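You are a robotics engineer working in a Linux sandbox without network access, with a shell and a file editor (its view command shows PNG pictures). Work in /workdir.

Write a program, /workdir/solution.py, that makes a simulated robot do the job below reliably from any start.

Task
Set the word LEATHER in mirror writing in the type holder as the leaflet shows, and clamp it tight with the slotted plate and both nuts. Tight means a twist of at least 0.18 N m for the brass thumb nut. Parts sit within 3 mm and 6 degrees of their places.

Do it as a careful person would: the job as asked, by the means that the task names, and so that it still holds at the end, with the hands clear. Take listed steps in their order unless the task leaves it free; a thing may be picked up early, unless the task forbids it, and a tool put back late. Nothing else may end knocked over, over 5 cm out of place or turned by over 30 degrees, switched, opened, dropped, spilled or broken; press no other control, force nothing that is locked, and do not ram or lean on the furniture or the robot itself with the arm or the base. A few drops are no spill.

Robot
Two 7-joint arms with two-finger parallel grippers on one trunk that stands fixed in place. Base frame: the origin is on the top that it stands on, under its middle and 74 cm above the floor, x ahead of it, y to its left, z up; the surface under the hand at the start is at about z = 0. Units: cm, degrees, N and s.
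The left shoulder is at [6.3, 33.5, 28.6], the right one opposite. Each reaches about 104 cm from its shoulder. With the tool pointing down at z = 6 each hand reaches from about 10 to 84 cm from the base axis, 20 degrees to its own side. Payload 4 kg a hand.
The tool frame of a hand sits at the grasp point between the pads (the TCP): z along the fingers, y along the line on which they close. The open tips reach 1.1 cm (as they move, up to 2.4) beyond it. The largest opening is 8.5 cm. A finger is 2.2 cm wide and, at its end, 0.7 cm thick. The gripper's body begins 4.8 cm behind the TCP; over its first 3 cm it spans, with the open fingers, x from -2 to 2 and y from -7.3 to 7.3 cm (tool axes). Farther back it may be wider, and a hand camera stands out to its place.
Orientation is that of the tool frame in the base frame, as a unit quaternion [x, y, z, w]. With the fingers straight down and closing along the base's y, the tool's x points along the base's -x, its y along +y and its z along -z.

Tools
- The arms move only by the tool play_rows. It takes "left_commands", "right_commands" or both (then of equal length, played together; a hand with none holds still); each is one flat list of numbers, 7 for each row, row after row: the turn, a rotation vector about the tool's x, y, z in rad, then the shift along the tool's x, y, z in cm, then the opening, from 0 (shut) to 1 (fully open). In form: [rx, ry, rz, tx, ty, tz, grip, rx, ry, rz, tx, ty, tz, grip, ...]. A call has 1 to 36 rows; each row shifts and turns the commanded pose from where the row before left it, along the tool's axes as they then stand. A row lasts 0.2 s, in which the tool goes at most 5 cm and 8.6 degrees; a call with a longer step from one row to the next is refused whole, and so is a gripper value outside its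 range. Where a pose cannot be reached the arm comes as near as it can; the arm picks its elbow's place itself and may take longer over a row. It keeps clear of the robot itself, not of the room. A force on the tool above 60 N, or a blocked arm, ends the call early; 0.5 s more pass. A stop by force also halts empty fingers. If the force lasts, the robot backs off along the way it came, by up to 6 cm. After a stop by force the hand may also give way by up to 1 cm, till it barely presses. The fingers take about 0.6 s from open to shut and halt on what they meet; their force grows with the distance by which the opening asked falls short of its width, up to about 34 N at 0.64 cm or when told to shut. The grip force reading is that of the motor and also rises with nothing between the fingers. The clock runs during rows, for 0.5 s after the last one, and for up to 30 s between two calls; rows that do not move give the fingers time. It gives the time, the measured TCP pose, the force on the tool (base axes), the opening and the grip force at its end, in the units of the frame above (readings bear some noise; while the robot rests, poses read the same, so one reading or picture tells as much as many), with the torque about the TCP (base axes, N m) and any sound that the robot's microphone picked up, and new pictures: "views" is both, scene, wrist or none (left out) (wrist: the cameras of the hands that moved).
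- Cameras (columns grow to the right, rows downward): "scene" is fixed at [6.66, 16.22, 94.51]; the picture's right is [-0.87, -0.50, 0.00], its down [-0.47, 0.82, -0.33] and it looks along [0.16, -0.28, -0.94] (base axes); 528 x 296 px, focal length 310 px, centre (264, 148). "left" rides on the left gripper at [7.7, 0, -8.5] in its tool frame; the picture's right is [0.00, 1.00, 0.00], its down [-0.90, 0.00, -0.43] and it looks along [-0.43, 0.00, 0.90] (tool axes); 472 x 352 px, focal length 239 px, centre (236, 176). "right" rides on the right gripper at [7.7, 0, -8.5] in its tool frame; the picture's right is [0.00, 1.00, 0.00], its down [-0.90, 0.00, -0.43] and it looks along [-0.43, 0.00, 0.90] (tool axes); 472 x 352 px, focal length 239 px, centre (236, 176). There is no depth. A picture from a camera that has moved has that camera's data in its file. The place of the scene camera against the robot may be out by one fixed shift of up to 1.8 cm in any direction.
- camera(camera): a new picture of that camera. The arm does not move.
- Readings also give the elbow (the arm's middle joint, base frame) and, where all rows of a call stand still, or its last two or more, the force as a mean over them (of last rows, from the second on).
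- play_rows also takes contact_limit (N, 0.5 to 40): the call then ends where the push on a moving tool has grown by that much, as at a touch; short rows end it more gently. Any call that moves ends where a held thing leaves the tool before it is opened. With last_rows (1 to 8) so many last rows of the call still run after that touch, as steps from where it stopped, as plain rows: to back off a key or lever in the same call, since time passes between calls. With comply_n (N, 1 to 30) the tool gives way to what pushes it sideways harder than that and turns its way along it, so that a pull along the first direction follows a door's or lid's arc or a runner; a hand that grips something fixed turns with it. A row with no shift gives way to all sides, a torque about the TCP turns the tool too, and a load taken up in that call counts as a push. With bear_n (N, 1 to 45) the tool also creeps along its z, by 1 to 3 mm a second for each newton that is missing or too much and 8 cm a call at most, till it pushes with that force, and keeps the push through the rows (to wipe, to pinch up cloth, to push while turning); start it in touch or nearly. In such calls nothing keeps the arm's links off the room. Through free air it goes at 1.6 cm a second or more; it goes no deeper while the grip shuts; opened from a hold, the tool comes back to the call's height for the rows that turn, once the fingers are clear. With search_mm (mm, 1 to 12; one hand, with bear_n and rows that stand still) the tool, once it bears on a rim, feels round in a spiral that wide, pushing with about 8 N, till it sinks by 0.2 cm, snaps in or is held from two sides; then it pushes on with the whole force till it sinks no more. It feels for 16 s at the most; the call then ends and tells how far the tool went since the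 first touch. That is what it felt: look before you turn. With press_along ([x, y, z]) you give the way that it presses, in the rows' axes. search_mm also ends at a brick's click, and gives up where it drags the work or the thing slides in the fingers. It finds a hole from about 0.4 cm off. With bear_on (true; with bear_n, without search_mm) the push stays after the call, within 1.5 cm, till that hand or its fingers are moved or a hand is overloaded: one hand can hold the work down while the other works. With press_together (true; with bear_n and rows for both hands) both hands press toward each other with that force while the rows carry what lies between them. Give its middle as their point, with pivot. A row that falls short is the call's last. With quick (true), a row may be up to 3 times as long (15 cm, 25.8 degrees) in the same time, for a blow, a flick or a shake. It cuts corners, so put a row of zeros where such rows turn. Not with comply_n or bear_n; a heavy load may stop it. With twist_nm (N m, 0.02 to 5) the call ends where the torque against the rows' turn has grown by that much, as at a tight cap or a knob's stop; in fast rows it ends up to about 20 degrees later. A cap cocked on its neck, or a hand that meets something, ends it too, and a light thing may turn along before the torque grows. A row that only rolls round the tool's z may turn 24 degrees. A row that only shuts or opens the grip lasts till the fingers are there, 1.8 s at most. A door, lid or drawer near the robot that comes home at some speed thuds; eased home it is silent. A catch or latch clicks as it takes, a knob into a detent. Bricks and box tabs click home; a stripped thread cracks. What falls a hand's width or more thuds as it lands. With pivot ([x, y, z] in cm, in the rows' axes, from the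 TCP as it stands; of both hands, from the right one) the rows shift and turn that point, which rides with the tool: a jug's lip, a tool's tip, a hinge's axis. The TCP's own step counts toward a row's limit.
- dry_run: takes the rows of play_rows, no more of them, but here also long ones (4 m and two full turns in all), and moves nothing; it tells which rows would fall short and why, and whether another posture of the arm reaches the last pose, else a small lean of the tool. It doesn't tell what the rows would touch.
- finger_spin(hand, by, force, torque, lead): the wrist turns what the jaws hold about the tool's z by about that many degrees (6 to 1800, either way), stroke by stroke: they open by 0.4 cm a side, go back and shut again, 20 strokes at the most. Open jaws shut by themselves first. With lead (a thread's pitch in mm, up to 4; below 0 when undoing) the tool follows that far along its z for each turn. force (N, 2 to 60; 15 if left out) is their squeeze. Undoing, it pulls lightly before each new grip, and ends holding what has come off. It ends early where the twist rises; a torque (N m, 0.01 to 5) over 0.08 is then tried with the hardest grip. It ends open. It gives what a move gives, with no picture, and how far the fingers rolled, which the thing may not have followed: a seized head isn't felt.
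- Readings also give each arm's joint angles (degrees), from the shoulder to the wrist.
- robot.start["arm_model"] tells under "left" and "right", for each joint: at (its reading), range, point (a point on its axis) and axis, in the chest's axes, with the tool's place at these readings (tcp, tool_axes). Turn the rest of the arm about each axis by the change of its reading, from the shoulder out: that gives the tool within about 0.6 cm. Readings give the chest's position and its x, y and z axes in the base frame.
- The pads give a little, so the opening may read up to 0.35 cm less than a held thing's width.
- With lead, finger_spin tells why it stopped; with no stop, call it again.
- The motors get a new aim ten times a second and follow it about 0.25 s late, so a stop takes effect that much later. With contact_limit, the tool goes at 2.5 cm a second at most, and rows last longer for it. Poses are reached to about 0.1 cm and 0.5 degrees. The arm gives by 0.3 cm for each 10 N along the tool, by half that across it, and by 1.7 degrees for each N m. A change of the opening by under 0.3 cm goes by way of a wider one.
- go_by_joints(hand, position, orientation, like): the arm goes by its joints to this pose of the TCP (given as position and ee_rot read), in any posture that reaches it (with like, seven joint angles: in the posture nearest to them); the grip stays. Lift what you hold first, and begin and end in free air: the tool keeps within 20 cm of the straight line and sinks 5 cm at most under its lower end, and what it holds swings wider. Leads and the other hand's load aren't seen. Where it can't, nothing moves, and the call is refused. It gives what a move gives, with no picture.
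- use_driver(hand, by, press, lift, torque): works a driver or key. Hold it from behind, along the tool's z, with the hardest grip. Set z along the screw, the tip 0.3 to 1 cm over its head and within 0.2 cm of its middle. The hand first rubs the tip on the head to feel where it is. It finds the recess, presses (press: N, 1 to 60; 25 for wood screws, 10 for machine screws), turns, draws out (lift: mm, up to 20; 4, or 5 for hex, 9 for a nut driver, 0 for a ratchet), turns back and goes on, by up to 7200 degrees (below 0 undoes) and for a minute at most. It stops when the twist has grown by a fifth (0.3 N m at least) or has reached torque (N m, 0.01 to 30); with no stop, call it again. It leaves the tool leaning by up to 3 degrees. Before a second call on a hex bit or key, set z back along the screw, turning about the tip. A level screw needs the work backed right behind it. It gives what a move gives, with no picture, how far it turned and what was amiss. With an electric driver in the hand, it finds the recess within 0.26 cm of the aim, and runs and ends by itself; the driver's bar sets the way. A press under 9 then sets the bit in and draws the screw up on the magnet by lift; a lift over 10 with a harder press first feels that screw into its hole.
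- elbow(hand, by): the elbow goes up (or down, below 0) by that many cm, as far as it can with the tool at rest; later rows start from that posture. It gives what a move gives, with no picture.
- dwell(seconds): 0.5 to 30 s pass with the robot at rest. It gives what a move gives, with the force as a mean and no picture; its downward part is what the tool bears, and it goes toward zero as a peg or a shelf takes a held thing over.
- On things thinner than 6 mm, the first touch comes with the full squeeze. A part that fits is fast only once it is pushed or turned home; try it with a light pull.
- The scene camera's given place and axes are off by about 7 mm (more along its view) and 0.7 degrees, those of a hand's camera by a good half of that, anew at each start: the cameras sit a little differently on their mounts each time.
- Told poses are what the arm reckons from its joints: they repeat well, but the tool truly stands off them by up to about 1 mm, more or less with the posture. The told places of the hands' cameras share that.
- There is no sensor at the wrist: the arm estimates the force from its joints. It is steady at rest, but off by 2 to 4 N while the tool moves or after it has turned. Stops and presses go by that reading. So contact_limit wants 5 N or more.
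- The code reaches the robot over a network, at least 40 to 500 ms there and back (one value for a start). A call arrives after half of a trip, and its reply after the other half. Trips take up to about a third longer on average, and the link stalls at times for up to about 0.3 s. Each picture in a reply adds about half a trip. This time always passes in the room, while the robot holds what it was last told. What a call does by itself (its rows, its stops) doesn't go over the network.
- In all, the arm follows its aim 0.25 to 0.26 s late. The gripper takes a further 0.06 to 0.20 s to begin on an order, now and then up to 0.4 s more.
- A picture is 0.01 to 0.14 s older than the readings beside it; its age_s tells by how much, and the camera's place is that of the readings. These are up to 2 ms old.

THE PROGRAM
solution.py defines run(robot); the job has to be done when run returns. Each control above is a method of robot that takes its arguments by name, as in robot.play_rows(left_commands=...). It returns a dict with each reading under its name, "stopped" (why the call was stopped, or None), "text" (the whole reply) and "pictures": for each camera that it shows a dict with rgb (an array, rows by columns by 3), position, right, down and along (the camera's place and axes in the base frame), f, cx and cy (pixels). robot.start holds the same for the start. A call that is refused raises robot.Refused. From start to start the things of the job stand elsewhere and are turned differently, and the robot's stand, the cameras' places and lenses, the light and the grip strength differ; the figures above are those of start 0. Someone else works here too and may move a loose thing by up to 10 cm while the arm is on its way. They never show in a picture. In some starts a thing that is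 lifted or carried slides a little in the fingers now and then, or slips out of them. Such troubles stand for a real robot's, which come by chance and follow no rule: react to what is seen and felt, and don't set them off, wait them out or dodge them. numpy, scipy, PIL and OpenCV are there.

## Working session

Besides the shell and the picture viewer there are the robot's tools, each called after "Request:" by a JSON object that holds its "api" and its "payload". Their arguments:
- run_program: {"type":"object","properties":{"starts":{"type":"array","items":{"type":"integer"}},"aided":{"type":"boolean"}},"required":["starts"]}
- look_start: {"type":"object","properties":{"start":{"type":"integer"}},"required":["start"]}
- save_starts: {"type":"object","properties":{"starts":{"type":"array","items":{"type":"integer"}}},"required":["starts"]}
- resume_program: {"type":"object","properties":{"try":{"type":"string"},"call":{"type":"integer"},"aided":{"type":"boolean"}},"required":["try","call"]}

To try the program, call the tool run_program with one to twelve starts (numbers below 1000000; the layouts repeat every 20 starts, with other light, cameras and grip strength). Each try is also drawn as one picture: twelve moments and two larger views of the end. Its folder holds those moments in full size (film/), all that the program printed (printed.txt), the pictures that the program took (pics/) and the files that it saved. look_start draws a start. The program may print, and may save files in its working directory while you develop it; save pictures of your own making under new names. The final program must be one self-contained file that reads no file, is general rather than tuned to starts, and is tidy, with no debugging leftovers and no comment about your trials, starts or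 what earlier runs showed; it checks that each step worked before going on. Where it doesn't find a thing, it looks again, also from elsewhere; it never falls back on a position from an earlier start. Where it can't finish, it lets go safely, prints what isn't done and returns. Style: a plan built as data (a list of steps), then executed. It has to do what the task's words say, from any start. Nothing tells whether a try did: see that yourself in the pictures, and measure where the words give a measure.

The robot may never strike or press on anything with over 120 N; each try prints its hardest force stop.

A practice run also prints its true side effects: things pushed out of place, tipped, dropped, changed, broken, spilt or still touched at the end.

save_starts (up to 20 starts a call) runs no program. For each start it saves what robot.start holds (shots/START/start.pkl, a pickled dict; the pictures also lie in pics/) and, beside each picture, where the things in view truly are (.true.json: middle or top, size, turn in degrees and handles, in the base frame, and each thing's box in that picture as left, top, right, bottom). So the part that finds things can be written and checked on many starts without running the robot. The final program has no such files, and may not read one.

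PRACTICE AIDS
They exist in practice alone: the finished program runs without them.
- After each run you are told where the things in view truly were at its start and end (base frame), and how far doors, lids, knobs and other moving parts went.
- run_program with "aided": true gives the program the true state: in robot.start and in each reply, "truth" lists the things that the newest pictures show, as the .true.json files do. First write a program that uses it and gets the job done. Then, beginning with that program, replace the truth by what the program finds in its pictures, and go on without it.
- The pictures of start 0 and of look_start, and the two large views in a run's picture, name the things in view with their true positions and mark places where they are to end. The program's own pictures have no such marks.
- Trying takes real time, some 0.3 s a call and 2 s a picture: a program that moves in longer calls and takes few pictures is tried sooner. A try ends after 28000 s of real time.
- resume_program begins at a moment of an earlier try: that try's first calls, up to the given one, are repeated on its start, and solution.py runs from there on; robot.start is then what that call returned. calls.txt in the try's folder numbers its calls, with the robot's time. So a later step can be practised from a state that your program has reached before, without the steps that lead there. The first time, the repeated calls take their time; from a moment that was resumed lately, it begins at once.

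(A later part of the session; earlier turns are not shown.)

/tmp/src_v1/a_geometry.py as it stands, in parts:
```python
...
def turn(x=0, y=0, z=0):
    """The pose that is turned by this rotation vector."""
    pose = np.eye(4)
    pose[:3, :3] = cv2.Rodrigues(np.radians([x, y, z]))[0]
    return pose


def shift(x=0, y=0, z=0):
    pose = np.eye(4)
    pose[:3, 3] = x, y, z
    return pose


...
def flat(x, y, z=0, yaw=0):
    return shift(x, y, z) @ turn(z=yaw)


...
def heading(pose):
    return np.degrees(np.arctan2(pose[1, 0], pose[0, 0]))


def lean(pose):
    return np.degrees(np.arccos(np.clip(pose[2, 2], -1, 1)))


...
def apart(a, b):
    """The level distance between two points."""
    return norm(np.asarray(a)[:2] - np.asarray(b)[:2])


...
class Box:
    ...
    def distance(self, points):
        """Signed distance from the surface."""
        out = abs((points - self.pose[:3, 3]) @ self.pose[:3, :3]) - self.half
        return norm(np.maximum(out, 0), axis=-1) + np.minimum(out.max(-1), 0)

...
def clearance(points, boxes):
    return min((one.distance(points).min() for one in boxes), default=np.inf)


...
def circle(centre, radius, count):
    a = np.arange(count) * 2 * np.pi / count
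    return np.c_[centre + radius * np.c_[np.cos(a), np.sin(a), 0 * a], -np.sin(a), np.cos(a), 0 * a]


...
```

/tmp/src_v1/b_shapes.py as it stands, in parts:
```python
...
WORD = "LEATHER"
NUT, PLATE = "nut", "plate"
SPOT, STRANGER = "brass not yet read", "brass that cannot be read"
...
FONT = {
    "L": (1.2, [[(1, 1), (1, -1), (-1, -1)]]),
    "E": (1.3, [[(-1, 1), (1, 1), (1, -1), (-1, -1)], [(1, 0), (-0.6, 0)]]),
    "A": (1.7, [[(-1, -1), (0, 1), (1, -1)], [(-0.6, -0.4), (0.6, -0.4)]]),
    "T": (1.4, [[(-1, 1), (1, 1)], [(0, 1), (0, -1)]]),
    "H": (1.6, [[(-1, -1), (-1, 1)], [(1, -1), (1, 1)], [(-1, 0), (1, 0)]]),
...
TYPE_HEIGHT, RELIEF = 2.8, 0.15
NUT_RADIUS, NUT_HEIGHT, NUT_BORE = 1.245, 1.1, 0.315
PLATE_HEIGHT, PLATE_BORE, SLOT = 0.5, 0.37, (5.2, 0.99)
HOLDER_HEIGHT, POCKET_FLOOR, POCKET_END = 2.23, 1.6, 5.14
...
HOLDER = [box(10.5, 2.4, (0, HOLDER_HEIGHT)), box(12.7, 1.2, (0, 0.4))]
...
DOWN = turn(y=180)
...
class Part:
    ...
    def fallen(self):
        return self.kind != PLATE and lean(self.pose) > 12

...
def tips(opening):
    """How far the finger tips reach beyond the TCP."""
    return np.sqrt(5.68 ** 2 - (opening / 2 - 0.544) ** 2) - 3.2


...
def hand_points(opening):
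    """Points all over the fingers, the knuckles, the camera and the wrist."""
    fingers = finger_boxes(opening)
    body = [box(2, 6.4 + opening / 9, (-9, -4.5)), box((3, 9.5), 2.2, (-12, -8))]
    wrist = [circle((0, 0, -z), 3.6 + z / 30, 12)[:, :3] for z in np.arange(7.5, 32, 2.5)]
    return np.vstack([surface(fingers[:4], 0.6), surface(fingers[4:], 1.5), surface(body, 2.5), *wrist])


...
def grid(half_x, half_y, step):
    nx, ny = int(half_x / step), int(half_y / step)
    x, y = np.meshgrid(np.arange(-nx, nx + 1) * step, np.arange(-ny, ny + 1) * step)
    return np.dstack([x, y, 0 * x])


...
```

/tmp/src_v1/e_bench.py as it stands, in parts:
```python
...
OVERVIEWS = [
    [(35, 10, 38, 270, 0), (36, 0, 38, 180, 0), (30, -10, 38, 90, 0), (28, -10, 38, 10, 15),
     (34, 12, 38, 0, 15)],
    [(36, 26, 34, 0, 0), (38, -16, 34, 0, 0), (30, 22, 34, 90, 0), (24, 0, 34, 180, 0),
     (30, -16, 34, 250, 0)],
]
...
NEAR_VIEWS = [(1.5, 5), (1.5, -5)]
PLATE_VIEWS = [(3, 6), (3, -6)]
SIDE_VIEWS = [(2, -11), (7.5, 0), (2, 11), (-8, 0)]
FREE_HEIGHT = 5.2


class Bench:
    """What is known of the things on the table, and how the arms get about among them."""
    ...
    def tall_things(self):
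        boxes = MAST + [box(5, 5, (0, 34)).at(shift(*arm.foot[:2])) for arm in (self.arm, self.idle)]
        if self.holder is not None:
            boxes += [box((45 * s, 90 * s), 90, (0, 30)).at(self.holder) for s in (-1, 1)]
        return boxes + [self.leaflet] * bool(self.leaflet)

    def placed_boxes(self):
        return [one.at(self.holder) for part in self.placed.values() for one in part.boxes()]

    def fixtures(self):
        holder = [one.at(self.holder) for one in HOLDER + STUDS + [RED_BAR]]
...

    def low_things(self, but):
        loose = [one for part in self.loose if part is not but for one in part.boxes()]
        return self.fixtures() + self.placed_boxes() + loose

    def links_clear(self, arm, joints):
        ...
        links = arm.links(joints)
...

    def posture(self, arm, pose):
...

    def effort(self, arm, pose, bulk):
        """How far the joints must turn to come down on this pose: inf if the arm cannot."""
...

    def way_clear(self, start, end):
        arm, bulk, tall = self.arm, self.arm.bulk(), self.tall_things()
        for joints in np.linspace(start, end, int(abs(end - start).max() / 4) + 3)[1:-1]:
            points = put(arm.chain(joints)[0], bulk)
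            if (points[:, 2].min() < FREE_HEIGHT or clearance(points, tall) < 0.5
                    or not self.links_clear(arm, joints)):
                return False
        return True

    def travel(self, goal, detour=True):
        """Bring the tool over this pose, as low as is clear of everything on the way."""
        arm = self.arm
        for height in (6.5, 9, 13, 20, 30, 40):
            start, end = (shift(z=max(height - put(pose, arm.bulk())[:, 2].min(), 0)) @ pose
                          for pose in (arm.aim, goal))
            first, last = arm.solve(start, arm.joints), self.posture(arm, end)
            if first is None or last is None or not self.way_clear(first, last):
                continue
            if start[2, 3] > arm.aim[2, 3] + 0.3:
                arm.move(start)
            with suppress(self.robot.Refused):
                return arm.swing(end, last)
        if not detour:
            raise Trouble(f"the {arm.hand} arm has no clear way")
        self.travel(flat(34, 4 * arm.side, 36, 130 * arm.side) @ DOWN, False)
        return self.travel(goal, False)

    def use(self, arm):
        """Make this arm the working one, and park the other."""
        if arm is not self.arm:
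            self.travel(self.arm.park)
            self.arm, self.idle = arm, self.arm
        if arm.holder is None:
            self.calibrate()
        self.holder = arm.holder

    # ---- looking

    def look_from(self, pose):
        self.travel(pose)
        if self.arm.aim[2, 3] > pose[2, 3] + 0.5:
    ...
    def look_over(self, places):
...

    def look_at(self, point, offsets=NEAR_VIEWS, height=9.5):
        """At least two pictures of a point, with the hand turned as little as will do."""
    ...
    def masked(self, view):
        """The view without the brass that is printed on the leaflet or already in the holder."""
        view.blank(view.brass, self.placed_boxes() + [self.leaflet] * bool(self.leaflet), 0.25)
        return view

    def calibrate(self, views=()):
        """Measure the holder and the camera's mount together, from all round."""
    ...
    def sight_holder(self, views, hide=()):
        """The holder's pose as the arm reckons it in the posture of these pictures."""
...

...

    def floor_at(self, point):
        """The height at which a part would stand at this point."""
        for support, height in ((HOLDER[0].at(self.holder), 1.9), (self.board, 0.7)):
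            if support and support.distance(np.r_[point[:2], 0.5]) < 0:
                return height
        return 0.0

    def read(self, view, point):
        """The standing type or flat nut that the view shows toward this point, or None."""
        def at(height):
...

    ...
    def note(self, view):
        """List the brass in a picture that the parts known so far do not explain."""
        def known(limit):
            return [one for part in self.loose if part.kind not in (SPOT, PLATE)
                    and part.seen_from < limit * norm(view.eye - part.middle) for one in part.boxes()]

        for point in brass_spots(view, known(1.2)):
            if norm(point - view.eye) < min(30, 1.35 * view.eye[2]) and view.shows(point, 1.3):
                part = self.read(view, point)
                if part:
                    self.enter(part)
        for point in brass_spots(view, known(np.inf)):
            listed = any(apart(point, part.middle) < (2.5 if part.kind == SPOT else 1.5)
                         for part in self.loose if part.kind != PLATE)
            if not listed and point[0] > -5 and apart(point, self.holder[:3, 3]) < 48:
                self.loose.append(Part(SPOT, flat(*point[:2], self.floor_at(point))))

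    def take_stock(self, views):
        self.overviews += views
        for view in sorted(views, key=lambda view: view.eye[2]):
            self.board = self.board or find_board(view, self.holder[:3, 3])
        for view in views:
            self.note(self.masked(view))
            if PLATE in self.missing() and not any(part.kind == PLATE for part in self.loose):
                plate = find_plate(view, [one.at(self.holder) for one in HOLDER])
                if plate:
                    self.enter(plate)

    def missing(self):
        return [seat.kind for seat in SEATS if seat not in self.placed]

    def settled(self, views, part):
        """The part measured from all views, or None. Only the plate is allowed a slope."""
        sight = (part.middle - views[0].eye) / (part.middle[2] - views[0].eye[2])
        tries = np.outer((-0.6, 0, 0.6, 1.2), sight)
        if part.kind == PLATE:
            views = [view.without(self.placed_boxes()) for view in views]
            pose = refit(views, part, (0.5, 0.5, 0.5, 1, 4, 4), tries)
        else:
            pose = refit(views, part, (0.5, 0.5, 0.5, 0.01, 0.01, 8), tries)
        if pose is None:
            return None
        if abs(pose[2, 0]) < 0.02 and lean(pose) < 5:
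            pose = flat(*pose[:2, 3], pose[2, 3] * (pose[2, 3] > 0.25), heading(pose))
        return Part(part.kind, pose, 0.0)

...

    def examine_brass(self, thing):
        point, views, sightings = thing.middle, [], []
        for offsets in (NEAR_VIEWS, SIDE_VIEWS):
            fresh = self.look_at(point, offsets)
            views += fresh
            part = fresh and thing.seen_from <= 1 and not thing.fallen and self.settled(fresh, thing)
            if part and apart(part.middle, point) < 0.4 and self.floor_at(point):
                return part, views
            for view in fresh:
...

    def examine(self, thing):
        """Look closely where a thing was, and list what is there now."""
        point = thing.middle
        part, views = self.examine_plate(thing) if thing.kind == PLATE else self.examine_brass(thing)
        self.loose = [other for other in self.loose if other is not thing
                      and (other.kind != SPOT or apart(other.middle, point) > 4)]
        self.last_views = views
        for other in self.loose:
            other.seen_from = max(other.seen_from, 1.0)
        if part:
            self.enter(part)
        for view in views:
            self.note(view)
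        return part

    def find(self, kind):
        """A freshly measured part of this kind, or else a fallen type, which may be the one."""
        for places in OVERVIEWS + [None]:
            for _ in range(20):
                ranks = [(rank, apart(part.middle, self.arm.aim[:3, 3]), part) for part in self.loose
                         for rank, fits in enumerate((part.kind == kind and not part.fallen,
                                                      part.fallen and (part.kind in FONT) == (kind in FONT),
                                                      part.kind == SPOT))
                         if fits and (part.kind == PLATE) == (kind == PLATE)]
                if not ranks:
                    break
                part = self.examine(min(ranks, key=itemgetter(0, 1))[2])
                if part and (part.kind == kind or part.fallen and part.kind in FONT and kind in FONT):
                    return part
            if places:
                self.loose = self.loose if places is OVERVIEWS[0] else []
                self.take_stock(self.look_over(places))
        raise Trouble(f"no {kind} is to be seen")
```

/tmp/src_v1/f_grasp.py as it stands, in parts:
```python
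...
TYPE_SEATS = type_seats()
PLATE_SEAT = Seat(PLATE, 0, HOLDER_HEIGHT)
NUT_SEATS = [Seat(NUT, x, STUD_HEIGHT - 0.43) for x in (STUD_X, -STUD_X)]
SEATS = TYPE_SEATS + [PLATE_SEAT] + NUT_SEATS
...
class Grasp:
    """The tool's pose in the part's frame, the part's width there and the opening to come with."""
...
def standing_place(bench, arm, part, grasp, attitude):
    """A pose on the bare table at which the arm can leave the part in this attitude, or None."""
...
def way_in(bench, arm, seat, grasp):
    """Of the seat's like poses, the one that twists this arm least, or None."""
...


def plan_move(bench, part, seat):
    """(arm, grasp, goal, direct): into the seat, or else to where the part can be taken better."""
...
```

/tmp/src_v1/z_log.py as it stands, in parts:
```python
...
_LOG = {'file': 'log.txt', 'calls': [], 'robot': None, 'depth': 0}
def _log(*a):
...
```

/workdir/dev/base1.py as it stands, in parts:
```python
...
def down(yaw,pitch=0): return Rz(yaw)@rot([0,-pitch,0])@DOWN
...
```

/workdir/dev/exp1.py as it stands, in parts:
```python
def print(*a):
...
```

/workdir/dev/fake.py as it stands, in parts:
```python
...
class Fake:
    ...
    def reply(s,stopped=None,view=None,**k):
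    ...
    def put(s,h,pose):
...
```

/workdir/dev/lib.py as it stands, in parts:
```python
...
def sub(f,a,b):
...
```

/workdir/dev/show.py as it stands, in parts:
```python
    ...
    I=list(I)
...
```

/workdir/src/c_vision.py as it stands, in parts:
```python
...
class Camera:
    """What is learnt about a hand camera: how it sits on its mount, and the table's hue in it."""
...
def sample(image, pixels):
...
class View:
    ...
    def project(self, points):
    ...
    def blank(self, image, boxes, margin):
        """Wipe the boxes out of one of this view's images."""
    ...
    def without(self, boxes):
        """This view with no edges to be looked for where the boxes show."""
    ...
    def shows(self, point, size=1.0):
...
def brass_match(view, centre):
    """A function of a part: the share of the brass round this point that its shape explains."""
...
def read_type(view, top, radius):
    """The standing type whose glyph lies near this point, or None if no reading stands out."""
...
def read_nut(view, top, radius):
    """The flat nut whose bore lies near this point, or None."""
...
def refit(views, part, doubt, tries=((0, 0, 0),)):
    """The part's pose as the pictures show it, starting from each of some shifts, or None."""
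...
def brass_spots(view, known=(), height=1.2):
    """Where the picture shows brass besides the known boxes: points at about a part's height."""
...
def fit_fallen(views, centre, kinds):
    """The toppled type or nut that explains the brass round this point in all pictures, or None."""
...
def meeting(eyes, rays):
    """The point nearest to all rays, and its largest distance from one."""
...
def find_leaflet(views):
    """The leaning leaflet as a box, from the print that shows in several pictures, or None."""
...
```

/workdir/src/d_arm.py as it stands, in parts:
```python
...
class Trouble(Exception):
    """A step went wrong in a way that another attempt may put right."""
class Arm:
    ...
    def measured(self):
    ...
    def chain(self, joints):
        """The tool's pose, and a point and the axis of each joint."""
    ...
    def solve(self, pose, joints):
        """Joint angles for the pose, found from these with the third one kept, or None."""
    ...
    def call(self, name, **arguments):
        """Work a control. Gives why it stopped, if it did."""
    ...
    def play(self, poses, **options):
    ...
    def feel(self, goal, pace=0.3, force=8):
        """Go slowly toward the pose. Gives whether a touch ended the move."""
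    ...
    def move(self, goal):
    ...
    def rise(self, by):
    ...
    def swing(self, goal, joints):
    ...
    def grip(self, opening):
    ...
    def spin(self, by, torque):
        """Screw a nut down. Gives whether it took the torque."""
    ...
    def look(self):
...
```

View /workdir/dev/a.png

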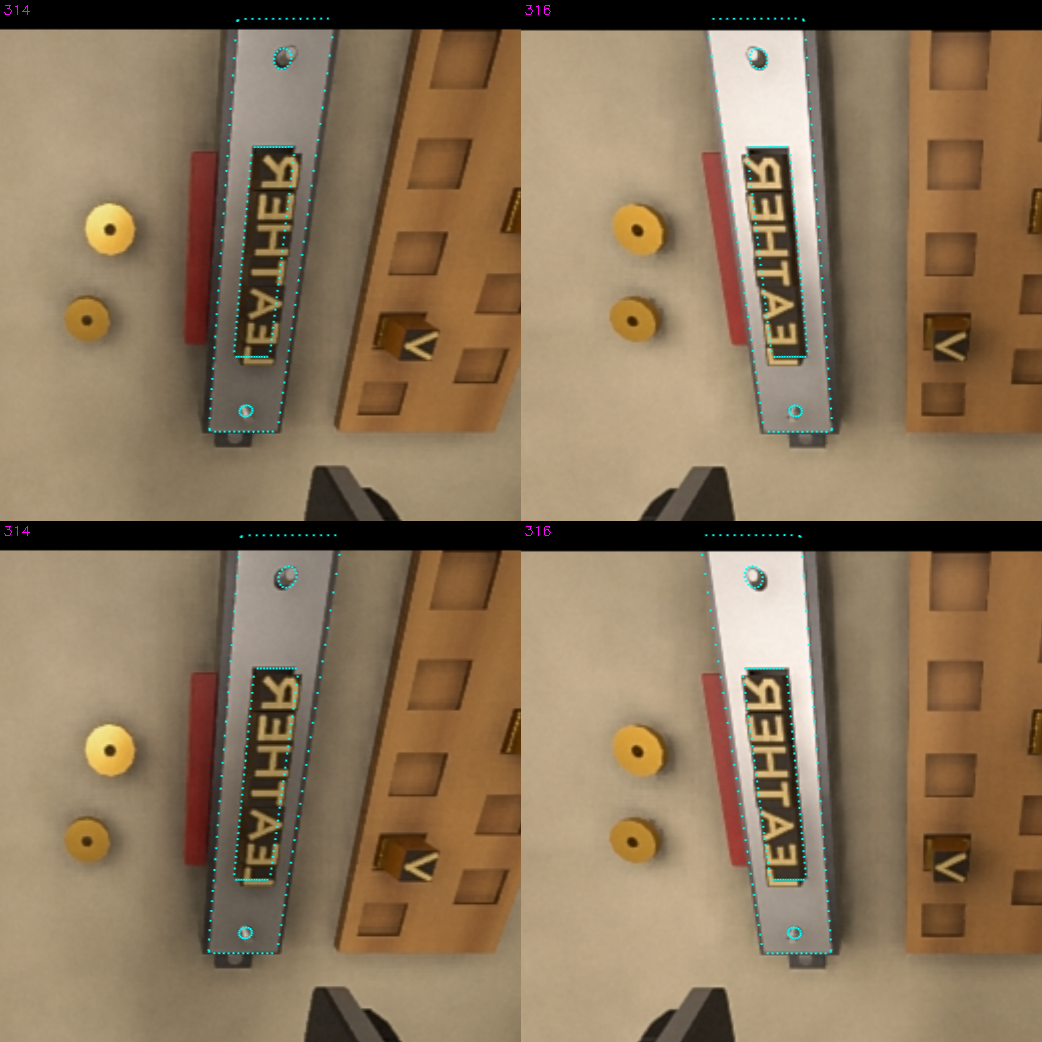

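```bash
cd /workdir/dev; python - <<'EOF'
from lib import sub
# ---- shapes
sub('b_','''class Part:
    kind: str
    pose: np.ndarray
    seen_from: float = np.inf
''','''class Part:
    """A loose thing. A rough one is known by its outline alone, so its letter is a guess."""
    kind: str
    pose: np.ndarray
    seen_from: float = np.inf
    rough: bool = False
''')
# ---- vision
sub('c_','''def brass_match(view, centre):
    """A function of a part: the share of the brass round this point that its shape explains."""
    reach = int(3.2 * view.focal / put(inv(view.pose), centre)[2])
    middle = view.project(centre)
    brass = sample(view.brass, middle + grid(reach, reach, 0.5)[..., :2])
''','''def brass_match(view, centre):
    """A function of a part: the share of the brass round this point that its shape explains."""
    reach = int(3.2 * view.focal / put(inv(view.pose), centre)[2])
    middle = view.project(centre)
    patch = middle + grid(reach, reach, 0.5)[..., :2]
    clear = sample(view.clear, patch)
    brass = sample(view.brass, patch) * clear
''')
sub('c_','cv2.norm(brass, shape) ** 2','cv2.norm(brass, shape * clear) ** 2')
sub('c_','''        """This view with no edges to be looked for where the boxes show."""''','''        """This view with nothing to be looked for where the boxes show."""''')
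sub('c_','''def refit(views, part, doubt, tries=((0, 0, 0),)):
    """The part's pose as the pictures show it, starting from each of some shifts, or None."""''','''def refit(views, part, doubt, tries, lenience=0.0):
    """The part's pose as the pictures show it, starting from each of some shifts, or None."""''')
sub('c_','''    pose, match = max(fits, key=itemgetter(1))
    return pose if match > {PLATE: 0.55, NUT: 0.45}.get(part.kind, 0.82) else None''','''    least, pull = {PLATE: (0.55, 0.15), NUT: (0.45, 0.1)}.get(part.kind, (0.82, 0.02))
    pose, match = max(fits, key=lambda fit: fit[1] - pull * norm((fit[0] - part.pose)[:3, 3]))
    return pose if match > least - lenience else None''')
sub('c_','''    """The toppled type or nut that explains the brass round this point in all pictures, or None."""''','''    """The type or nut, in any attitude, that explains the brass round this point, or None."""''')
sub('c_','''    return Part(part.kind, part.pose, norm(views[0].eye - centre)) if value > 0.8 else None''','''    return Part(part.kind, part.pose, 0.0, True) if value > 0.6 else None''')
# ---- arm
sub('d_','''    """A step went wrong in a way that another attempt may put right."""
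''','''    """A step went wrong in a way that another attempt may put right."""


class Slip(Trouble):
    """A held part moved in the fingers or fell out of them."""
''')
sub('d_','''        self.camera, self.holder = Camera(robot.start["pictures"][hand], self.aim), None
''','''        self.camera, self.holder = Camera(robot.start["pictures"][hand], self.aim), None
        self.lost_at = None
''')
sub('d_','''        self.reply = getattr(self.robot, name)(**arguments)
        stopped = self.reply["stopped"] or ""
        if stopped or name == "finger_spin" or "bear_n" in arguments:
            self.aim = self.measured()
        if self.load and ("left the tool" in stopped or self.width < 0.6):
            kind, self.load = self.load.kind, None
            raise Trouble(f"the {kind} slipped out of the fingers")''','''        before = self.reading("position")
        self.reply = getattr(self.robot, name)(**arguments)
        stopped = self.reply["stopped"] or ""
        if stopped or name != "play_rows" or "bear_n" in arguments:
            self.aim = self.measured()
        if self.load and ("left the tool" in stopped or self.width < 0.6):
            kind, self.load = self.load.kind, None
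            self.lost_at = (before + self.reading("position")) * (0.5, 0.5, 0)
            raise Slip(f"the {kind} slipped out of the fingers")''')
sub('d_','''        """Screw a nut down. Gives whether it took the torque."""''','''        """Screw a nut down. Gives whether it took the torque with hardly any turning."""''')
sub('d_','''        self.opening, self.rolled = self.width, abs(self.reply.get("fingers rolled", by))
        self.grip(max(self.width, 3.6))
        return "rose to the torque" in stopped''','''        self.opening, rolled = self.width, abs(self.reply.get("fingers rolled", by))
        self.grip(max(self.width, 3.6))
        return "rose to the torque" in stopped and rolled < 25''')
# ---- grasp
sub('f_','''    if part.kind == seat.kind and (unpropped or part.kind == PLATE):''','''    if part.kind == seat.kind and not part.rough and (unpropped or part.kind == PLATE):''')
sub('f_','''        if clearance(points, low) > 0.8 and bench.effort(arm, pose @ grasp.tool, bulk) < np.inf:
            return pose''','''        if (clearance(points, low) > 0.8 and bench.effort(arm, pose @ grasp.tool, bulk) < np.inf
                and abs(bench.posture(arm, pose @ grasp.tool)[6]) < 130):
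            return pose''')
sub('a_','from scipy.spatial','from scipy.sparse.csgraph import dijkstra\nfrom scipy.spatial')
sub('a_','from contextlib','from collections import Counter\nfrom contextlib')
EOF
cd /workdir; python - <<'EOF'
s=open('src/e_bench.py').read()
a=s.index('    def way_clear'); b=s.index('    def use(')
s=s[:a]+'''    def way_clear(self, start, end):
        arm, bulk = self.arm, self.arm.bulk()
        way = np.linspace(start, end, int(abs(end - start).max() / 3) + 3)
        points = np.vstack([put(arm.chain(joints)[0], bulk) for joints in way[1:]])
        low = points[points[:, 2] < FREE_HEIGHT]
        if len(low) and (low[:, 2].min() < TYPE_HEIGHT + 0.4 or not arm.load
                         or clearance(low, self.low_things()) < 1.5):
            return False
        return (clearance(points, self.tall_things()) > 0.25
                and all(self.links_clear(arm, joints) for joints in way[1:-1]))

    def hop(self, goal):
        """Swing the tool over this pose, as low as the way is clear. Gives whether it could."""
        arm = self.arm
        for height in [3.8, 5.5] * bool(arm.load) + [6.5, 9, 13, 20, 30, 40]:
            start, end = (shift(z=max(height - put(pose, arm.bulk())[:, 2].min(), 0)) @ pose
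                          for pose in (arm.aim, goal))
            first, last = arm.solve(start, arm.joints), self.posture(arm, end)
            if first is None or last is None or not self.way_clear(first, last):
                continue
            if start[2, 3] > arm.aim[2, 3] + 0.2:
                arm.move(start)
            with suppress(self.robot.Refused):
                arm.swing(end, last)
                return True
        return False

    def travel(self, goal):
        """Bring the tool over this pose, by way of the table's middle if need be."""
        hub = flat(34, 4 * self.arm.side, 36, 130 * self.arm.side) @ DOWN
        leave, come = (shift(*(hub - pose)[:3, 3] / 2) @ pose for pose in (self.arm.aim, goal))
        detours = (self.hop(via) and self.hop(goal) for via in (come, leave, hub, come))
        if not self.hop(goal) and not any(detours):
            raise Trouble(f"the {self.arm.hand} arm has no clear way")

    def route(self, start, end):
        """The corners of a way between two points that keeps over bare table as far as it can."""
        stops = put(self.holder, grid(24, 20, 4).reshape(-1, 3))
        reach = norm((stops - self.arm.foot)[:, :2], axis=1)
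        room = np.min([one.distance(stops + (0, 0, 10)) for one in self.tall_things()], axis=0)
        stops = np.vstack([start, end, stops[(room > 7) & (reach > 30) & (reach < 72)]]) * (1, 1, 0)
        ways = np.linspace(stops[:, None], stops, 12)
        things = self.fixtures() + [part.boxes()[0] for part in self.loose] + self.placed_boxes()
        harm = sum((one.distance(ways + (0, 0, 1.5)) < 3).mean(0) for one in things)
        length = norm(ways[-1] - ways[0], axis=2)
        _, onward = dijkstra(5 + length * (1 + 3 * harm + length / 80), indices=1,
                             return_predecessors=True)
        corners = [onward[0]]
        while corners[-1] != 1:
            corners.append(onward[corners[-1]])
        return stops[corners[:-1]]

    def carry(self, goal):
        """Bring the held part over this pose of the tool, round other things rather than over them."""
        arm = self.arm
        corners, last = self.route(arm.aim[:3, 3], goal[:3, 3]), self.posture(arm, goal)
        for index, corner in enumerate(corners if last is not None else []):
            tool = arm.chain(arm.joints + (last - arm.joints) / (len(corners) - index))[0]
            self.hop(shift(*corner - put(tool, arm.load.middle)) @ tool)
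        self.travel(goal)

'''+s[b:]
s=s.replace("def low_things(self, but):","def low_things(self, but=None):")
s=s.replace('''    def placed_boxes(self):
        return [one.at(self.holder) for part in self.placed.values() for one in part.boxes()]
''','''    def placed_boxes(self, but=None):
        return [one.at(self.holder) for part in self.placed.values() if part.kind != but
                for one in part.boxes()]
''')
s=s.replace("view.blank(view.brass, self.placed_boxes() + [","view.blank(view.brass, self.placed_boxes(PLATE) + [")
s=s.replace('''    def floor_at(self, point):
        """The height at which a part would stand at this point."""
        for support, height in ((HOLDER[0].at(self.holder), 1.9), (self.board, 0.7)):
            if support and support.distance(np.r_[point[:2], 0.5]) < 0:
                return height
        return 0.0
''','''    def on_holder(self, point):
        return HOLDER[0].at(self.holder).distance(np.r_[point[:2], 0.5]) < 0

    def on_board(self, point):
        return bool(self.board) and self.board.distance(np.r_[point[:2], 0.5]) < 0

    def floor_at(self, point):
        """About the height at which a part would stand at this point."""
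        if self.on_holder(point):
            return 3.0 if PLATE_SEAT in self.placed else 1.9
        return 0.7 * self.on_board(point)
''')
s=s.replace("apart(point, self.holder[:3, 3]) < 48","apart(point, self.holder[:3, 3]) < 44")
s=s.replace("if PLATE in self.missing() and not any","if PLATE_SEAT not in self.placed and not any")
a=s.index('    def missing(self)'); b=s.index('    def settled(')
s=s[:a]+s[b:]
a=s.index('    def examine_brass'); b=s.index('    def examine(self')
s=s[:a]+'''    def neighbours(self, thing, views):
        """The boxes of the brass parts round a thing. Those that are gone count as unread again."""
        boxes = self.placed_boxes(PLATE)
        for part in self.loose:
            if part is thing or part.kind in (SPOT, STRANGER, PLATE) or apart(part.middle, thing.middle) > 6:
                continue
            poses = (refit([view], part, (*LEVEL, 5), AROUND) for view in views if view.shows(part.middle))
            pose = part.pose if part.rough else next((pose for pose in poses if pose is not None), None)
            if pose is None:
                part.kind, part.seen_from = SPOT, np.inf
            else:
                part.pose = pose
                boxes += part.boxes()
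        return boxes

    def confirmed(self, part, view, views, others):
        """A reading from one view measured from all, unless it is one of the other parts."""
        if part and clearance(part.middle, others) > 0:
            also = [other for other in views if other is not view and other.shows(part.middle)]
            return self.settled([view] + also, part)
        return None

    def examine_brass(self, thing):
        point, views, sightings = thing.middle, [], []
        for offsets in (NEAR_VIEWS, SIDE_VIEWS):
            fresh = self.look_at(point, offsets)
            views += fresh
            part = fresh and thing.seen_from <= 1 and not thing.rough and self.settled(fresh, thing)
            if part and apart(part.middle, point) < 0.4 and self.floor_at(point):
                return part, views
            others = self.neighbours(thing, views)
            for view in fresh:
                spots = brass_spots(view, others, point[2])
                spot = min(spots + [point + (3, 0, 0)], key=lambda spot: apart(spot, point))
                seen = apart(spot, point) < 2.8
                sightings += [(view, spot)] * bool(seen)
                part = self.confirmed(self.read(view, spot if seen else point), view, fresh, others)
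                if part:
                    return part, views
            if not sightings:
                return None, views
        stranger = Part(STRANGER, flat(*sightings[0][1][:2], self.floor_at(point)))
        return len(sightings) > 2 and self.make_out(sightings, views, others) or stranger, views

    def make_out(self, sightings, views, others):
        """The part that is not where a standing one would be, from its brass in several views."""
        rays = [(spot - view.eye) / norm(spot - view.eye) for view, spot in sightings]
        centre, miss = meeting([view.eye for view, _ in sightings], rays)
        if miss > 2 or not -0.5 < centre[2] < 7:
            return None
        part = fit_fallen([view.without(others) for view, _ in sightings], centre,
                          [seat.kind for seat in SEATS if seat not in self.placed])
        if not part or part.fallen:
            return part
        for view in views:
            reading = (read_nut(view, put(part.pose, (0, 0, NUT_HEIGHT)), 0.8)
                       or read_type(view, put(part.pose, (0, 0, TYPE_HEIGHT)), 0.8))
            reading = self.confirmed(reading, view, views[:2], others)
            if reading:
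                return reading
        return None if self.on_board(centre) and part.kind != NUT else part

'''+s[b:]
a=s.index('    def find(self')
s=s[:a]+'''    def urgency(self, part, kind):
        """From 0 up, how soon a part should be seen to when one of this kind is wanted, or None."""
        if (part.kind == PLATE and kind != PLATE) or part.kind == STRANGER:
            return None
        if self.on_holder(part.middle):
            x, _, z = put(inv(self.holder), part.middle)
            return 30 + x - 2 * z
        reasons = (part.kind == kind and not part.rough, part.rough and kind != PLATE,
                   part.kind == SPOT and kind != PLATE)
        return next((100 * rank + apart(part.middle, self.arm.aim[:3, 3])
                     for rank, reason in enumerate(reasons, 1) if reason), None)

    def find(self, kind):
        """A freshly measured part: one astray on the holder, one of this kind, or one that may be."""
        for places in OVERVIEWS + [None]:
            for _ in range(15):
                ranks = [(self.urgency(part, kind), part) for part in self.loose]
                ranks = [rank for rank in ranks if rank[0] is not None]
                if not ranks:
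                    break
                part = self.examine(min(ranks, key=itemgetter(0))[1])
                if part and self.urgency(part, kind) is not None:
                    return part
            if places:
                self.loose = [part for part in self.loose if part.kind not in (SPOT, STRANGER)]
                self.take_stock(self.look_over(places))
        self.use(self.idle)
        self.loose = [Part(SPOT, part.pose) for part in self.loose if part.kind != PLATE]
        raise Trouble(f"no {kind} is to be seen")
'''
s=s.replace('''FREE_HEIGHT = 5.2
''','''FREE_HEIGHT = 5.2
LEVEL = (0.3, 0.3, 0.01, 0.01, 0.01)
AROUND = [(0, 0, 0)] + list(circle((0, 0, 0), 0.3, 6)[:, :3])
''')
open('src/e_bench.py','w').write(s)
EOF
cat > src/g_job.py <<'EOF'


# ------------------------------------------------------------------------- handling parts

TORQUE = 0.28


def pick(bench, part, grasp):
    """Take hold of the part, after a last look from just above it."""
    arm, tool = bench.arm, part.pose @ grasp.tool
    arm.grip(grasp.opening)
    bench.travel(tool)
    over = part.corners()[:, 2].max() + 1 - put(tool, hand_points(grasp.opening))[:, 2].min()
    arm.move(shift(z=max(over, 2.5)) @ tool)
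    view = bench.masked(arm.look())
    if part.rough:
        pose = part.pose if brass_match(view, part.middle)(part) > 0.2 else None
    else:
        pose = refit([view], part, (*LEVEL, 2), AROUND)
    if pose is None or apart(pose[:3, 3], part.pose[:3, 3]) > 0.6:
        raise Trouble(f"the {part.kind} is no longer where it was")
    part.pose, tool = pose, pose @ grasp.tool
    if arm.feel(tool) and arm.aim[2, 3] > tool[2, 3] + 0.25:
        raise Trouble(f"the fingers met something beside the {part.kind}")
    arm.grip(0)
    if abs(arm.width - grasp.width) > (0.65 if part.rough else 0.3):
        raise Trouble(f"the fingers did not close on the {part.kind}")
    bench.loose.remove(part)
    bench.taken_from, arm.load = part.pose, Part(part.kind, inv(grasp.tool), rough=part.rough)


def sight_load(arm, view, doubt, tries):
    """Measure anew where the held part sits in the fingers. Gives how far that is from before."""
    before = arm.load.pose
    pose = refit([view], Part(arm.load.kind, view.tool @ before), doubt, tries, 0.12)
    if pose is not None:
        arm.load.pose = inv(view.tool) @ pose
    return norm((arm.load.pose - before)[:3, 3])


def lift(arm):
    if arm.feel(shift(z=2) @ arm.aim, 0.5, 15):
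        arm.grip(arm.width + 0.8)
        raise Trouble("the part does not come free")


def lower_over(bench, tool):
    """Go to just above everything on the table, over this pose of the tool."""
    arm = bench.arm
    (bench.carry if arm.load else bench.travel)(tool)
    low = shift(z=FREE_HEIGHT - put(tool, arm.bulk())[:, 2].min()) @ tool
    if arm.aim[2, 3] > low[2, 3] + 0.5:
        arm.move(low)


def let_go(arm):
    arm.grip(arm.width + 0.8)
    arm.rise(3.5)


def set_down(bench, pose):
    """Leave the held part on the table at this pose."""
    arm = bench.arm
    tool = pose @ inv(arm.load.pose)
    lower_over(bench, tool)
    if not arm.feel(shift(z=1) @ tool, 0.5):
        arm.feel(shift(z=-0.3) @ tool, 0.15, 6)
    bench.loose.append(Part(arm.load.kind, pose, 1.0, arm.load.rough))
    let_go(arm)


def insert(bench, seat, goal):
    """Aim the held part at its seat by sight, and feel it in."""
    arm = bench.arm
    aside = shift(-0.3 if seat.kind in FONT else 0)
    lower_over(bench, bench.holder @ aside @ goal @ inv(arm.load.pose))
    view = arm.look()
    doubt = (0.3, 0.1, 0.2, 0.05, 3, 1) if seat.kind == PLATE else (0.02, 0.02, 0.3, 0.01, 0.01, 0.01)
    if sight_load(arm, view, doubt, np.outer((0, 0.25, 0.5, 0.75), (0, 0, -1))) > 0.7:
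        raise Slip(f"the {seat.kind} has slid in the fingers")
    holder = bench.sight_holder([view], [one.at(view.tool) for one in arm.load.boxes()])
    tool, beside = (holder @ way @ goal @ inv(arm.load.pose) for way in (shift(), aside))
    high, proud = {PLATE: (2.5, 0.5), NUT: (0.9, 0.25)}.get(seat.kind, (0.9, 0.35))
    touched = arm.feel(shift(z=high + 0.1) @ beside, 0.4) or arm.feel(shift(z=high) @ tool, 0.4)
    if not touched:
        arm.feel(shift(z=-0.3) @ tool, 0.15, 6)
    if arm.measured()[2, 3] > tool[2, 3] + proud:
        arm.play([arm.aim] * 2, bear_n=8, search_mm=3)
    if arm.measured()[2, 3] > tool[2, 3] + proud:
        raise Trouble(f"the {seat.kind} does not go in")
    bench.loose.append(Part(seat.kind, holder @ goal, 1.0))
    if seat.kind == NUT:
        arm.spin(720, TORQUE)
    let_go(arm)


def look_at_seat(bench, seat, ahead=0):
    return bench.look_at(put(bench.holder, (seat.x + ahead, 0, seat.z + 0.5)))


def in_seat(bench, seat, views):
    """The part that the views show rightly in this seat, in the holder's frame, or None."""
    holder = bench.sight_holder(views)
    part = bench.settled(views, Part(seat.kind, holder @ seat.pose()))
    if part is None:
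        return None
    pose = inv(holder) @ part.pose
    square = lean(pose) < 3 and (seat.kind == NUT or abs(heading(pose)) < 6)
    near = apart(pose[:3, 3], (seat.x, 0)) < 0.3 and pose[2, 3] < seat.z + 0.35
    return Part(seat.kind, pose) if square and near else None


def proofread(bench, seats):
    """See that these types sit right. From one that does not, the word counts as not set."""
    views = []
    for seat in seats:
        for ahead in (None, -1.8, 0.5):
            views = views if ahead is None else look_at_seat(bench, seat, ahead)
            if views and in_seat(bench, seat, views):
                break
        else:
            for later in TYPE_SEATS[TYPE_SEATS.index(seat):]:
                if later in bench.placed and PLATE_SEAT not in bench.placed:
                    bench.loose.append(Part(later.kind, bench.holder @ bench.placed.pop(later).pose, 1.0))
            raise Trouble(f"the {seat.kind} does not sit right")


def advance(bench, seat):
    """Make one move toward filling the seat, or see that it is filled."""
    part = bench.find(seat.kind)
    if part.kind == seat.kind and apart(put(inv(bench.holder), part.middle), (seat.x, 0)) < 0.5:
        seated = in_seat(bench, seat, bench.last_views[:2])
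        if seated:
            bench.loose.remove(part)
            bench.placed[seat] = seated
            return
    arm, grasp, goal, direct = plan_move(bench, part, seat)
    bench.use(arm)
    pick(bench, part, grasp)
    if direct:
        sight_load(arm, arm.look(), (*LEVEL, 0.01), AROUND[:1])
    lift(arm)
    if direct:
        insert(bench, seat, goal)
    else:
        set_down(bench, goal)


# -------------------------------------------------------------------------------- the job

def park_arms(bench):
    for arm in (bench.arm, bench.idle):
        arm.swing(arm.park, arm.parked)


def survey(bench):
    """Find and measure the holder, then whatever stands round it."""
    views = []
    for places in OVERVIEWS:
        views += bench.look_over(places)
        bench.leaflet = find_leaflet(views)
        bench.holder = next((pose for pose in map(find_holder, views) if pose is not None), None)
        if bench.holder is not None and bench.leaflet:
            break
    if bench.holder is None:
        raise Trouble("the type holder is not to be seen")
    bench.take_stock(bench.calibrate(views))


def set_part(bench, seat):
    """Fill this seat, and first any earlier one whose part has been upset."""
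    for due in SEATS[:SEATS.index(seat) + 1]:
        for _ in range(10):
            if due not in bench.placed:
                advance(bench, due)
        if due not in bench.placed:
            raise Trouble(f"the {due.kind} is still not in its place")


def check_word(bench):
    set_part(bench, TYPE_SEATS[-1])
    proofread(bench, TYPE_SEATS)


def tighten(bench, seat):
    """Turn the nut until it takes the torque, and takes it again without turning."""
    grasp = Grasp(shift(z=tips(2.5) - 0.1) @ DOWN, 2.5, 3.8)
    ways = [(arm, way_in(bench, arm, seat, grasp)) for arm in (bench.arm, bench.idle)]
    arm, goal = next(((arm, goal) for arm, goal in ways if goal is not None), (None, None))
    if arm is None:
        raise Trouble("neither arm reaches the nut")
    bench.use(arm)
    for _ in range(6):
        arm.grip(grasp.opening)
        lower_over(bench, bench.holder @ goal @ grasp.tool)
        if arm.feel(bench.sight_holder([arm.look()]) @ goal @ grasp.tool):
            raise Trouble("the fingers do not get round the nut")
        tight = arm.spin(900, TORQUE)
        arm.rise(3.5)
        if tight:
            return
    raise Trouble("the nut does not take the torque")


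def check_clamp(bench):
    for seat in NUT_SEATS:
        nut = in_seat(bench, seat, look_at_seat(bench, seat))
        if not nut or nut.pose[2, 3] > HOLDER_HEIGHT + PLATE_HEIGHT + 0.35:
            raise Trouble("a nut is not down on the plate")


def withdraw(bench):
    bench.travel(bench.arm.park)


PLAN = [
    ("raise both arms", park_arms, ()),
    ("survey the table", survey, ()),
    *[(f"set the {seat.kind} type", set_part, (seat,)) for seat in TYPE_SEATS],
    ("proofread the word", check_word, ()),
    ("lay on the slotted plate", set_part, (PLATE_SEAT,)),
    ("start the right nut", set_part, (NUT_SEATS[0],)),
    ("start the left nut", set_part, (NUT_SEATS[1],)),
    ("tighten the left nut", tighten, (NUT_SEATS[1],)),
    ("tighten the right nut", tighten, (NUT_SEATS[0],)),
    ("try the left nut again", tighten, (NUT_SEATS[1],)),
    ("see that both nuts are down", check_clamp, ()),
    ("proofread the clamped word", check_word, ()),
]
ATTEMPTS, REPEATS = 25, 4


def recover(bench):
    """Leave the working hand empty and slack, and look where a part has fallen."""
    arm = bench.arm
    if arm.load:
        pose = standing_place(bench, arm, Part(arm.load.kind, arm.aim @ arm.load.pose),
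                              Grasp(inv(arm.load.pose), arm.width, arm.width + 0.8), turn())
        set_down(bench, bench.taken_from if pose is None else pose)
    elif arm.opening == 0:
        let_go(arm)
    if arm.lost_at is not None:
        place, arm.lost_at = arm.lost_at, None
        bench.take_stock(bench.look_at(place, PLATE_VIEWS, 17))
        if clearance(place, bench.placed_boxes()) < 8 and len(bench.placed) < len(WORD):
            proofread(bench, list(bench.placed))


def carry_out(bench, name, action, arguments):
    """Try a step until it has worked, or keeps failing in the same way. Gives whether it has."""
    troubles = Counter()
    for _ in range(ATTEMPTS):
        try:
            recover(bench)
            action(bench, *arguments)
            return True
        except (Trouble, bench.robot.Refused, np.linalg.LinAlgError, cv2.error) as trouble:
            print(f"Trying to {name}: {trouble}")
            troubles[str(trouble)] += not isinstance(trouble, Slip)
            if troubles[str(trouble)] == REPEATS:
                break
    return False


def run(robot):
    bench, undone = Bench(robot), list(PLAN)
    while undone and carry_out(bench, *undone[0]):
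        undone.pop(0)
    carry_out(bench, "take the hands clear", withdraw, ())
    print("Not done: " + "; ".join(step[0] for step in undone) if undone else "LEATHER is set and clamped.")
EOF
cd dev; python - <<'EOF'
from lib import sub
sub('z_',"lambda r, a, v, d: _log('load'","lambda r, a, v, *d: _log('load'")
sub('z_',"'examine settled'","'examine settled route'")
sub('z_',"and 'allow a turn' not in l]","and 'allow a turn' not in l and 'head pan' not in l]")
sub('z_',"[l[:90] for","[l[:70] for")
sub('z_',"""        def call(**k):
""","""        def call(**k):
            if len(_LOG['calls']) > _LOG.get('limit', 1000): raise SystemError('call limit')
""")
sub('z_',"_run = run\n","_run = run\n_print = print\ndef print(*a, **k):\n    _print(*a, **k)\n    if a and str(a[0]).startswith(('Trying', 'Not done')): _log('PRINT', *a)\n")
EOF
(python fake.py "[7,0]" > /tmp/o1.txt 2>&1 &  python fake.py "[18,3]" "[('drop',1),('drop',4),('drop',7),('move',2)]" > /tmp/o2.txt 2>&1; wait); cat /tmp/o1.txt /tmp/o2.txt
```

```text
== 7
Trying to start the left nut: the right arm has no clear way
Trying to start the left nut: the right arm has no clear way
Trying to start the left nut: the right arm has no clear way
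Trying to start the left nut: the right arm has no clear way
Not done: start the left nut; tighten the left nut; tighten the right nut; try the left nut again; see that both nuts are down; proofread the clamped word
sim 634 real 28 calls 319 pics 85 grabs 9 hits 1
== 0
LEATHER is set and clamped.
sim 986 real 27 calls 397 pics 103 grabs 10 hits 1
Traceback (most recent call last):
  File "/workdir/src/d_arm.py", line 125, in glide
    return self.play([self.aim @ nudge(way * share) for share in shares], **options)
           ~~~~~~~~~^^^^^^^^^^^^^^^^^^^^^^^^^^^^^^^^^^^^^^^^^^^^^^^^^^^^^^^^^^^^^^^^
  File "/workdir/src/d_arm.py", line 112, in play
    stopped = self.call("play_rows", **{f"{self.hand}_commands": rows}, **options)
  File "/workdir/src/d_arm.py", line 96, in call
    self.reply = getattr(self.robot, name)(**arguments)
                 ~~~~~~~~~~~~~~~~~~~~~~~~~^^^^^^^^^^^^^
  File "/workdir/src/z_log.py", line 56, in call
    if len(_LOG['calls']) > _LOG.get('limit', 1000): raise SystemError('call limit')
                                                     ^^^^^^^^^^^^^^^^^^^^^^^^^^^^^^^
SystemError: call limit
== 18
Trying to set the L type: the L slipped out of the fingers
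Trying to set the E type: the E slipped out of the fingers
Trying to set the E type: the E slipped out of the fingers
Trying to set the E type: the E is still not in its place
Trying to set the E type: the E is still not in its place
sim 1417 real 126 calls 1001 pics 264 grabs 37 hits 0
== 3
Trying to set the L type: the L slipped out of the fingers
Trying to set the L type: the L is no longer where it was
Trying to set the L type: the L slipped out of the fingers
Trying to set the L type: the fingers met something beside the L
Trying to set the L type: the fingers met something beside the L
Trying to set the L type: the fingers met something beside the L
Trying to set the L type: the fingers met something beside the L
Not done: set the L type; set the E type; set the A type; set the T type; set the H type; set the E type; set the R type; proofread the word; lay on the slotted plate; start the right nut; start the left nut; tighten the left nut; tighten the right nut; try the left nut again; see that both nuts are down; proofread the clamped word
sim 421 real 27 calls 236 pics 69 grabs 5 hits 5
```

```bash
cd /workdir/dev; grep -v -E "settled|holder" /tmp/fake18.txt | awk '$1>=400 && $1<=460' | cut -c1-190; echo; grep -v -E "settled|holder" /tmp/fake3.txt | awk '$1>=120 && $1<=185' | cut -c1-190; grep route /tmp/fake0.txt | cut -c1-170
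```

```text
404 > set_down  <34.00 -17.50 2.70 y-69.0v>
404  route  [ 34.02 -17.49   5.07] [ 34.   -17.5    2.98] -> [] (0.1s)
407  play_rows {'contact_limit': 6} [ 34.   -17.5    3.11] [0. 0. 0.] 1.31 [the force on the tool changed]
424  fit_fallen [V413 V415 V417 V419 V421 V423] [ 34.02 -17.5    1.79] [E A T H E R plate nut nut] -> E<34.02 -17.50 2.79 y-69.0v> (0.7s)
424 examine  E<34.00 -17.50 2.70 y-69.0v> -> E<34.02 -17.50 2.79 y-69.0v> (2.2s)
424 plan_move  E<34.02 -17.50 2.79 y-69.0v> Seat(E 3.27) -> [left Grasp(<0.00 0.00 -0.28 y90.0> w1.3 o2.9 c0.63) <34.00 -17.50 2.70 y-69.0v> False] (0.9s)
424 > pick  E<34.02 -17.50 2.79 y-69.0v> Grasp(<0.00 0.00 -0.28 y90.0> w1.3 o2.9 c0.63)
431 > set_down  <34.00 -17.50 2.70 y-69.0v>
431  route  [ 34.02 -17.5    5.07] [ 34.   -17.5    2.98] -> [] (0.1s)
434  play_rows {'contact_limit': 6} [ 34.   -17.5    2.97] [0. 0. 0.] 1.31 [the force on the tool changed]
451  fit_fallen [V440 V442 V444 V446 V448 V450] [ 34.03 -17.49   1.67] [E A T H E R plate nut nut] -> E<34.03 -17.49 2.72 y-69.0v> (0.7s)
451 examine  E<34.00 -17.50 2.70 y-69.0v> -> E<34.03 -17.49 2.72 y-69.0v> (2.3s)
451 plan_move  E<34.03 -17.49 2.72 y-69.0v> Seat(E 3.27) -> [left Grasp(<0.00 0.00 -0.28 y90.0> w1.3 o2.9 c0.63) <34.00 -17.50 2.70 y-69.0v> False] (0.9s)
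451 > pick  E<34.03 -17.49 2.72 y-69.0v> Grasp(<0.00 0.00 -0.28 y90.0> w1.3 o2.9 c0.63)
458 > set_down  <34.00 -17.50 2.70 y-69.0v>
458  route  [ 34.03 -17.49   5.  ] [ 34.   -17.5    2.98] -> [] (0.1s)

124 stock [?<37.07 18.34 0.00 y0.0> ?<48.81 15.34 0.00 y0.0> ?<49.05 -8.31 0.00 y0.0> plate<37.28 25.86 1.04 y164.0> E<33.77 13.53 -0.19 y-2.1> V<38.80 0.10 0.56 y-90.1> R<17.98 4.38 -0.27 y
136  fit_fallen [V125 V127 V129 V131 V135] [11.74 -0.12  1.28] [L E A T H E R plate nut nut] -> L<12.19 -1.36 1.38 y-160.4 t98.6> (0.6s)
136 examine  ?<11.75 -0.22 0.00 y0.0> -> L<12.19 -1.36 1.38 y-160.4 t98.6> (1.8s)
136 plan_move  L<12.19 -1.36 1.38 y-160.4 t98.6> Seat(L 4.53) -> [left Grasp(<-0.00 1.96 0.23 y90.0 t55.0> w1.2 o2.8 c1.35) <34.46 -14.04 1.30 y109.6 t98.6> False] (1.4s)
136 > pick  L<12.19 -1.36 1.38 y-160.4 t98.6> Grasp(<-0.00 1.96 0.23 y90.0 t55.0> w1.2 o2.8 c1.35)
143 > set_down  <34.46 -14.04 1.30 y109.6 t98.6>
143  route  [12.02 -0.87  5.28] [ 34.95 -13.88   3.2 ] -> [[ 18.    -3.49   0.  ]
149  play_rows {'contact_limit': 6} [ 34.95 -13.88   3.34] [0. 0. 0.] 1.25 [the force on the tool changed]
166  fit_fallen [V155 V157 V159 V161 V163 V165] [ 35.7  -13.59   1.43] [L E A T H E R plate nut nut] -> L<34.48 -14.08 1.35 y111.0 t99.4> (0.7s)
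166 examine  L<34.46 -14.04 1.30 y109.6 t98.6> -> L<34.48 -14.08 1.35 y111.0 t99.4> (1.8s)
166 plan_move  L<34.48 -14.08 1.35 y111.0 t99.4> Seat(L 4.53) -> [left Grasp(<0.00 1.96 3.07 y-90.0 t55.0v> w1.2 o2.8 c1.35) <36.00 -13.50 0.00 y21.0> False] (0.4s)
166 > pick  L<34.48 -14.08 1.35 y111.0 t99.4> Grasp(<0.00 1.96 3.07 y-90.0 t55.0v> w1.2 o2.8 c1.35)
171  HAND HIT <37.64 -12.88 3.39 y21.5 t44.4v>
171  play_rows {'contact_limit': 8} [ 37.63 -12.88   3.68] [0. 0. 0.] 2.80 [the force on the tool changed]
172  TROUBLE pick the fingers met something beside the L
172 PRINT Trying to set the L type: the fingers met something beside the L
 36  route  [ 22.76 -25.11   5.57] [25.    0.91  5.17] -> [[ 21.01 -19.5    0.  ]
 66  route  [ 21.95 -12.22   5.56] [25.    2.15  5.18] -> [[17.01 -3.5   0.  ]
 95  route  [ 29.24 -11.07   5.56] [25.    3.44  5.18] -> [[ 21.01 -11.5    0.  ]
126  route  [40.03 21.13  5.57] [25.01  5.16  5.17] -> [] (0.1s)
152  route  [ 36.8  -15.85   5.56] [25.    6.55  5.17] -> [[ 21.01 -11.5    0.  ]
182  route  [ 38.91 -25.14   5.56] [25.01  8.16  5.18] -> [[ 25.01 -15.5    0.  ]
212  route  [ 18.1  -21.85   5.56] [25.    9.6   5.18] -> [[  5.01 -11.51   0.  ]
256  route  [25.01 21.51  5.74] [25.02  4.49  4.57] -> [[13.02 12.51  0.  ]
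285  route  [18.41 -0.1   4.74] [25.   -4.12  6.11] -> [[17.  -3.5  0. ]] (0.2s)
314  route  [ 17.3  -15.9    4.74] [25.   13.1   6.11] -> [[17.   4.5  0. ]] (0.2s)
```

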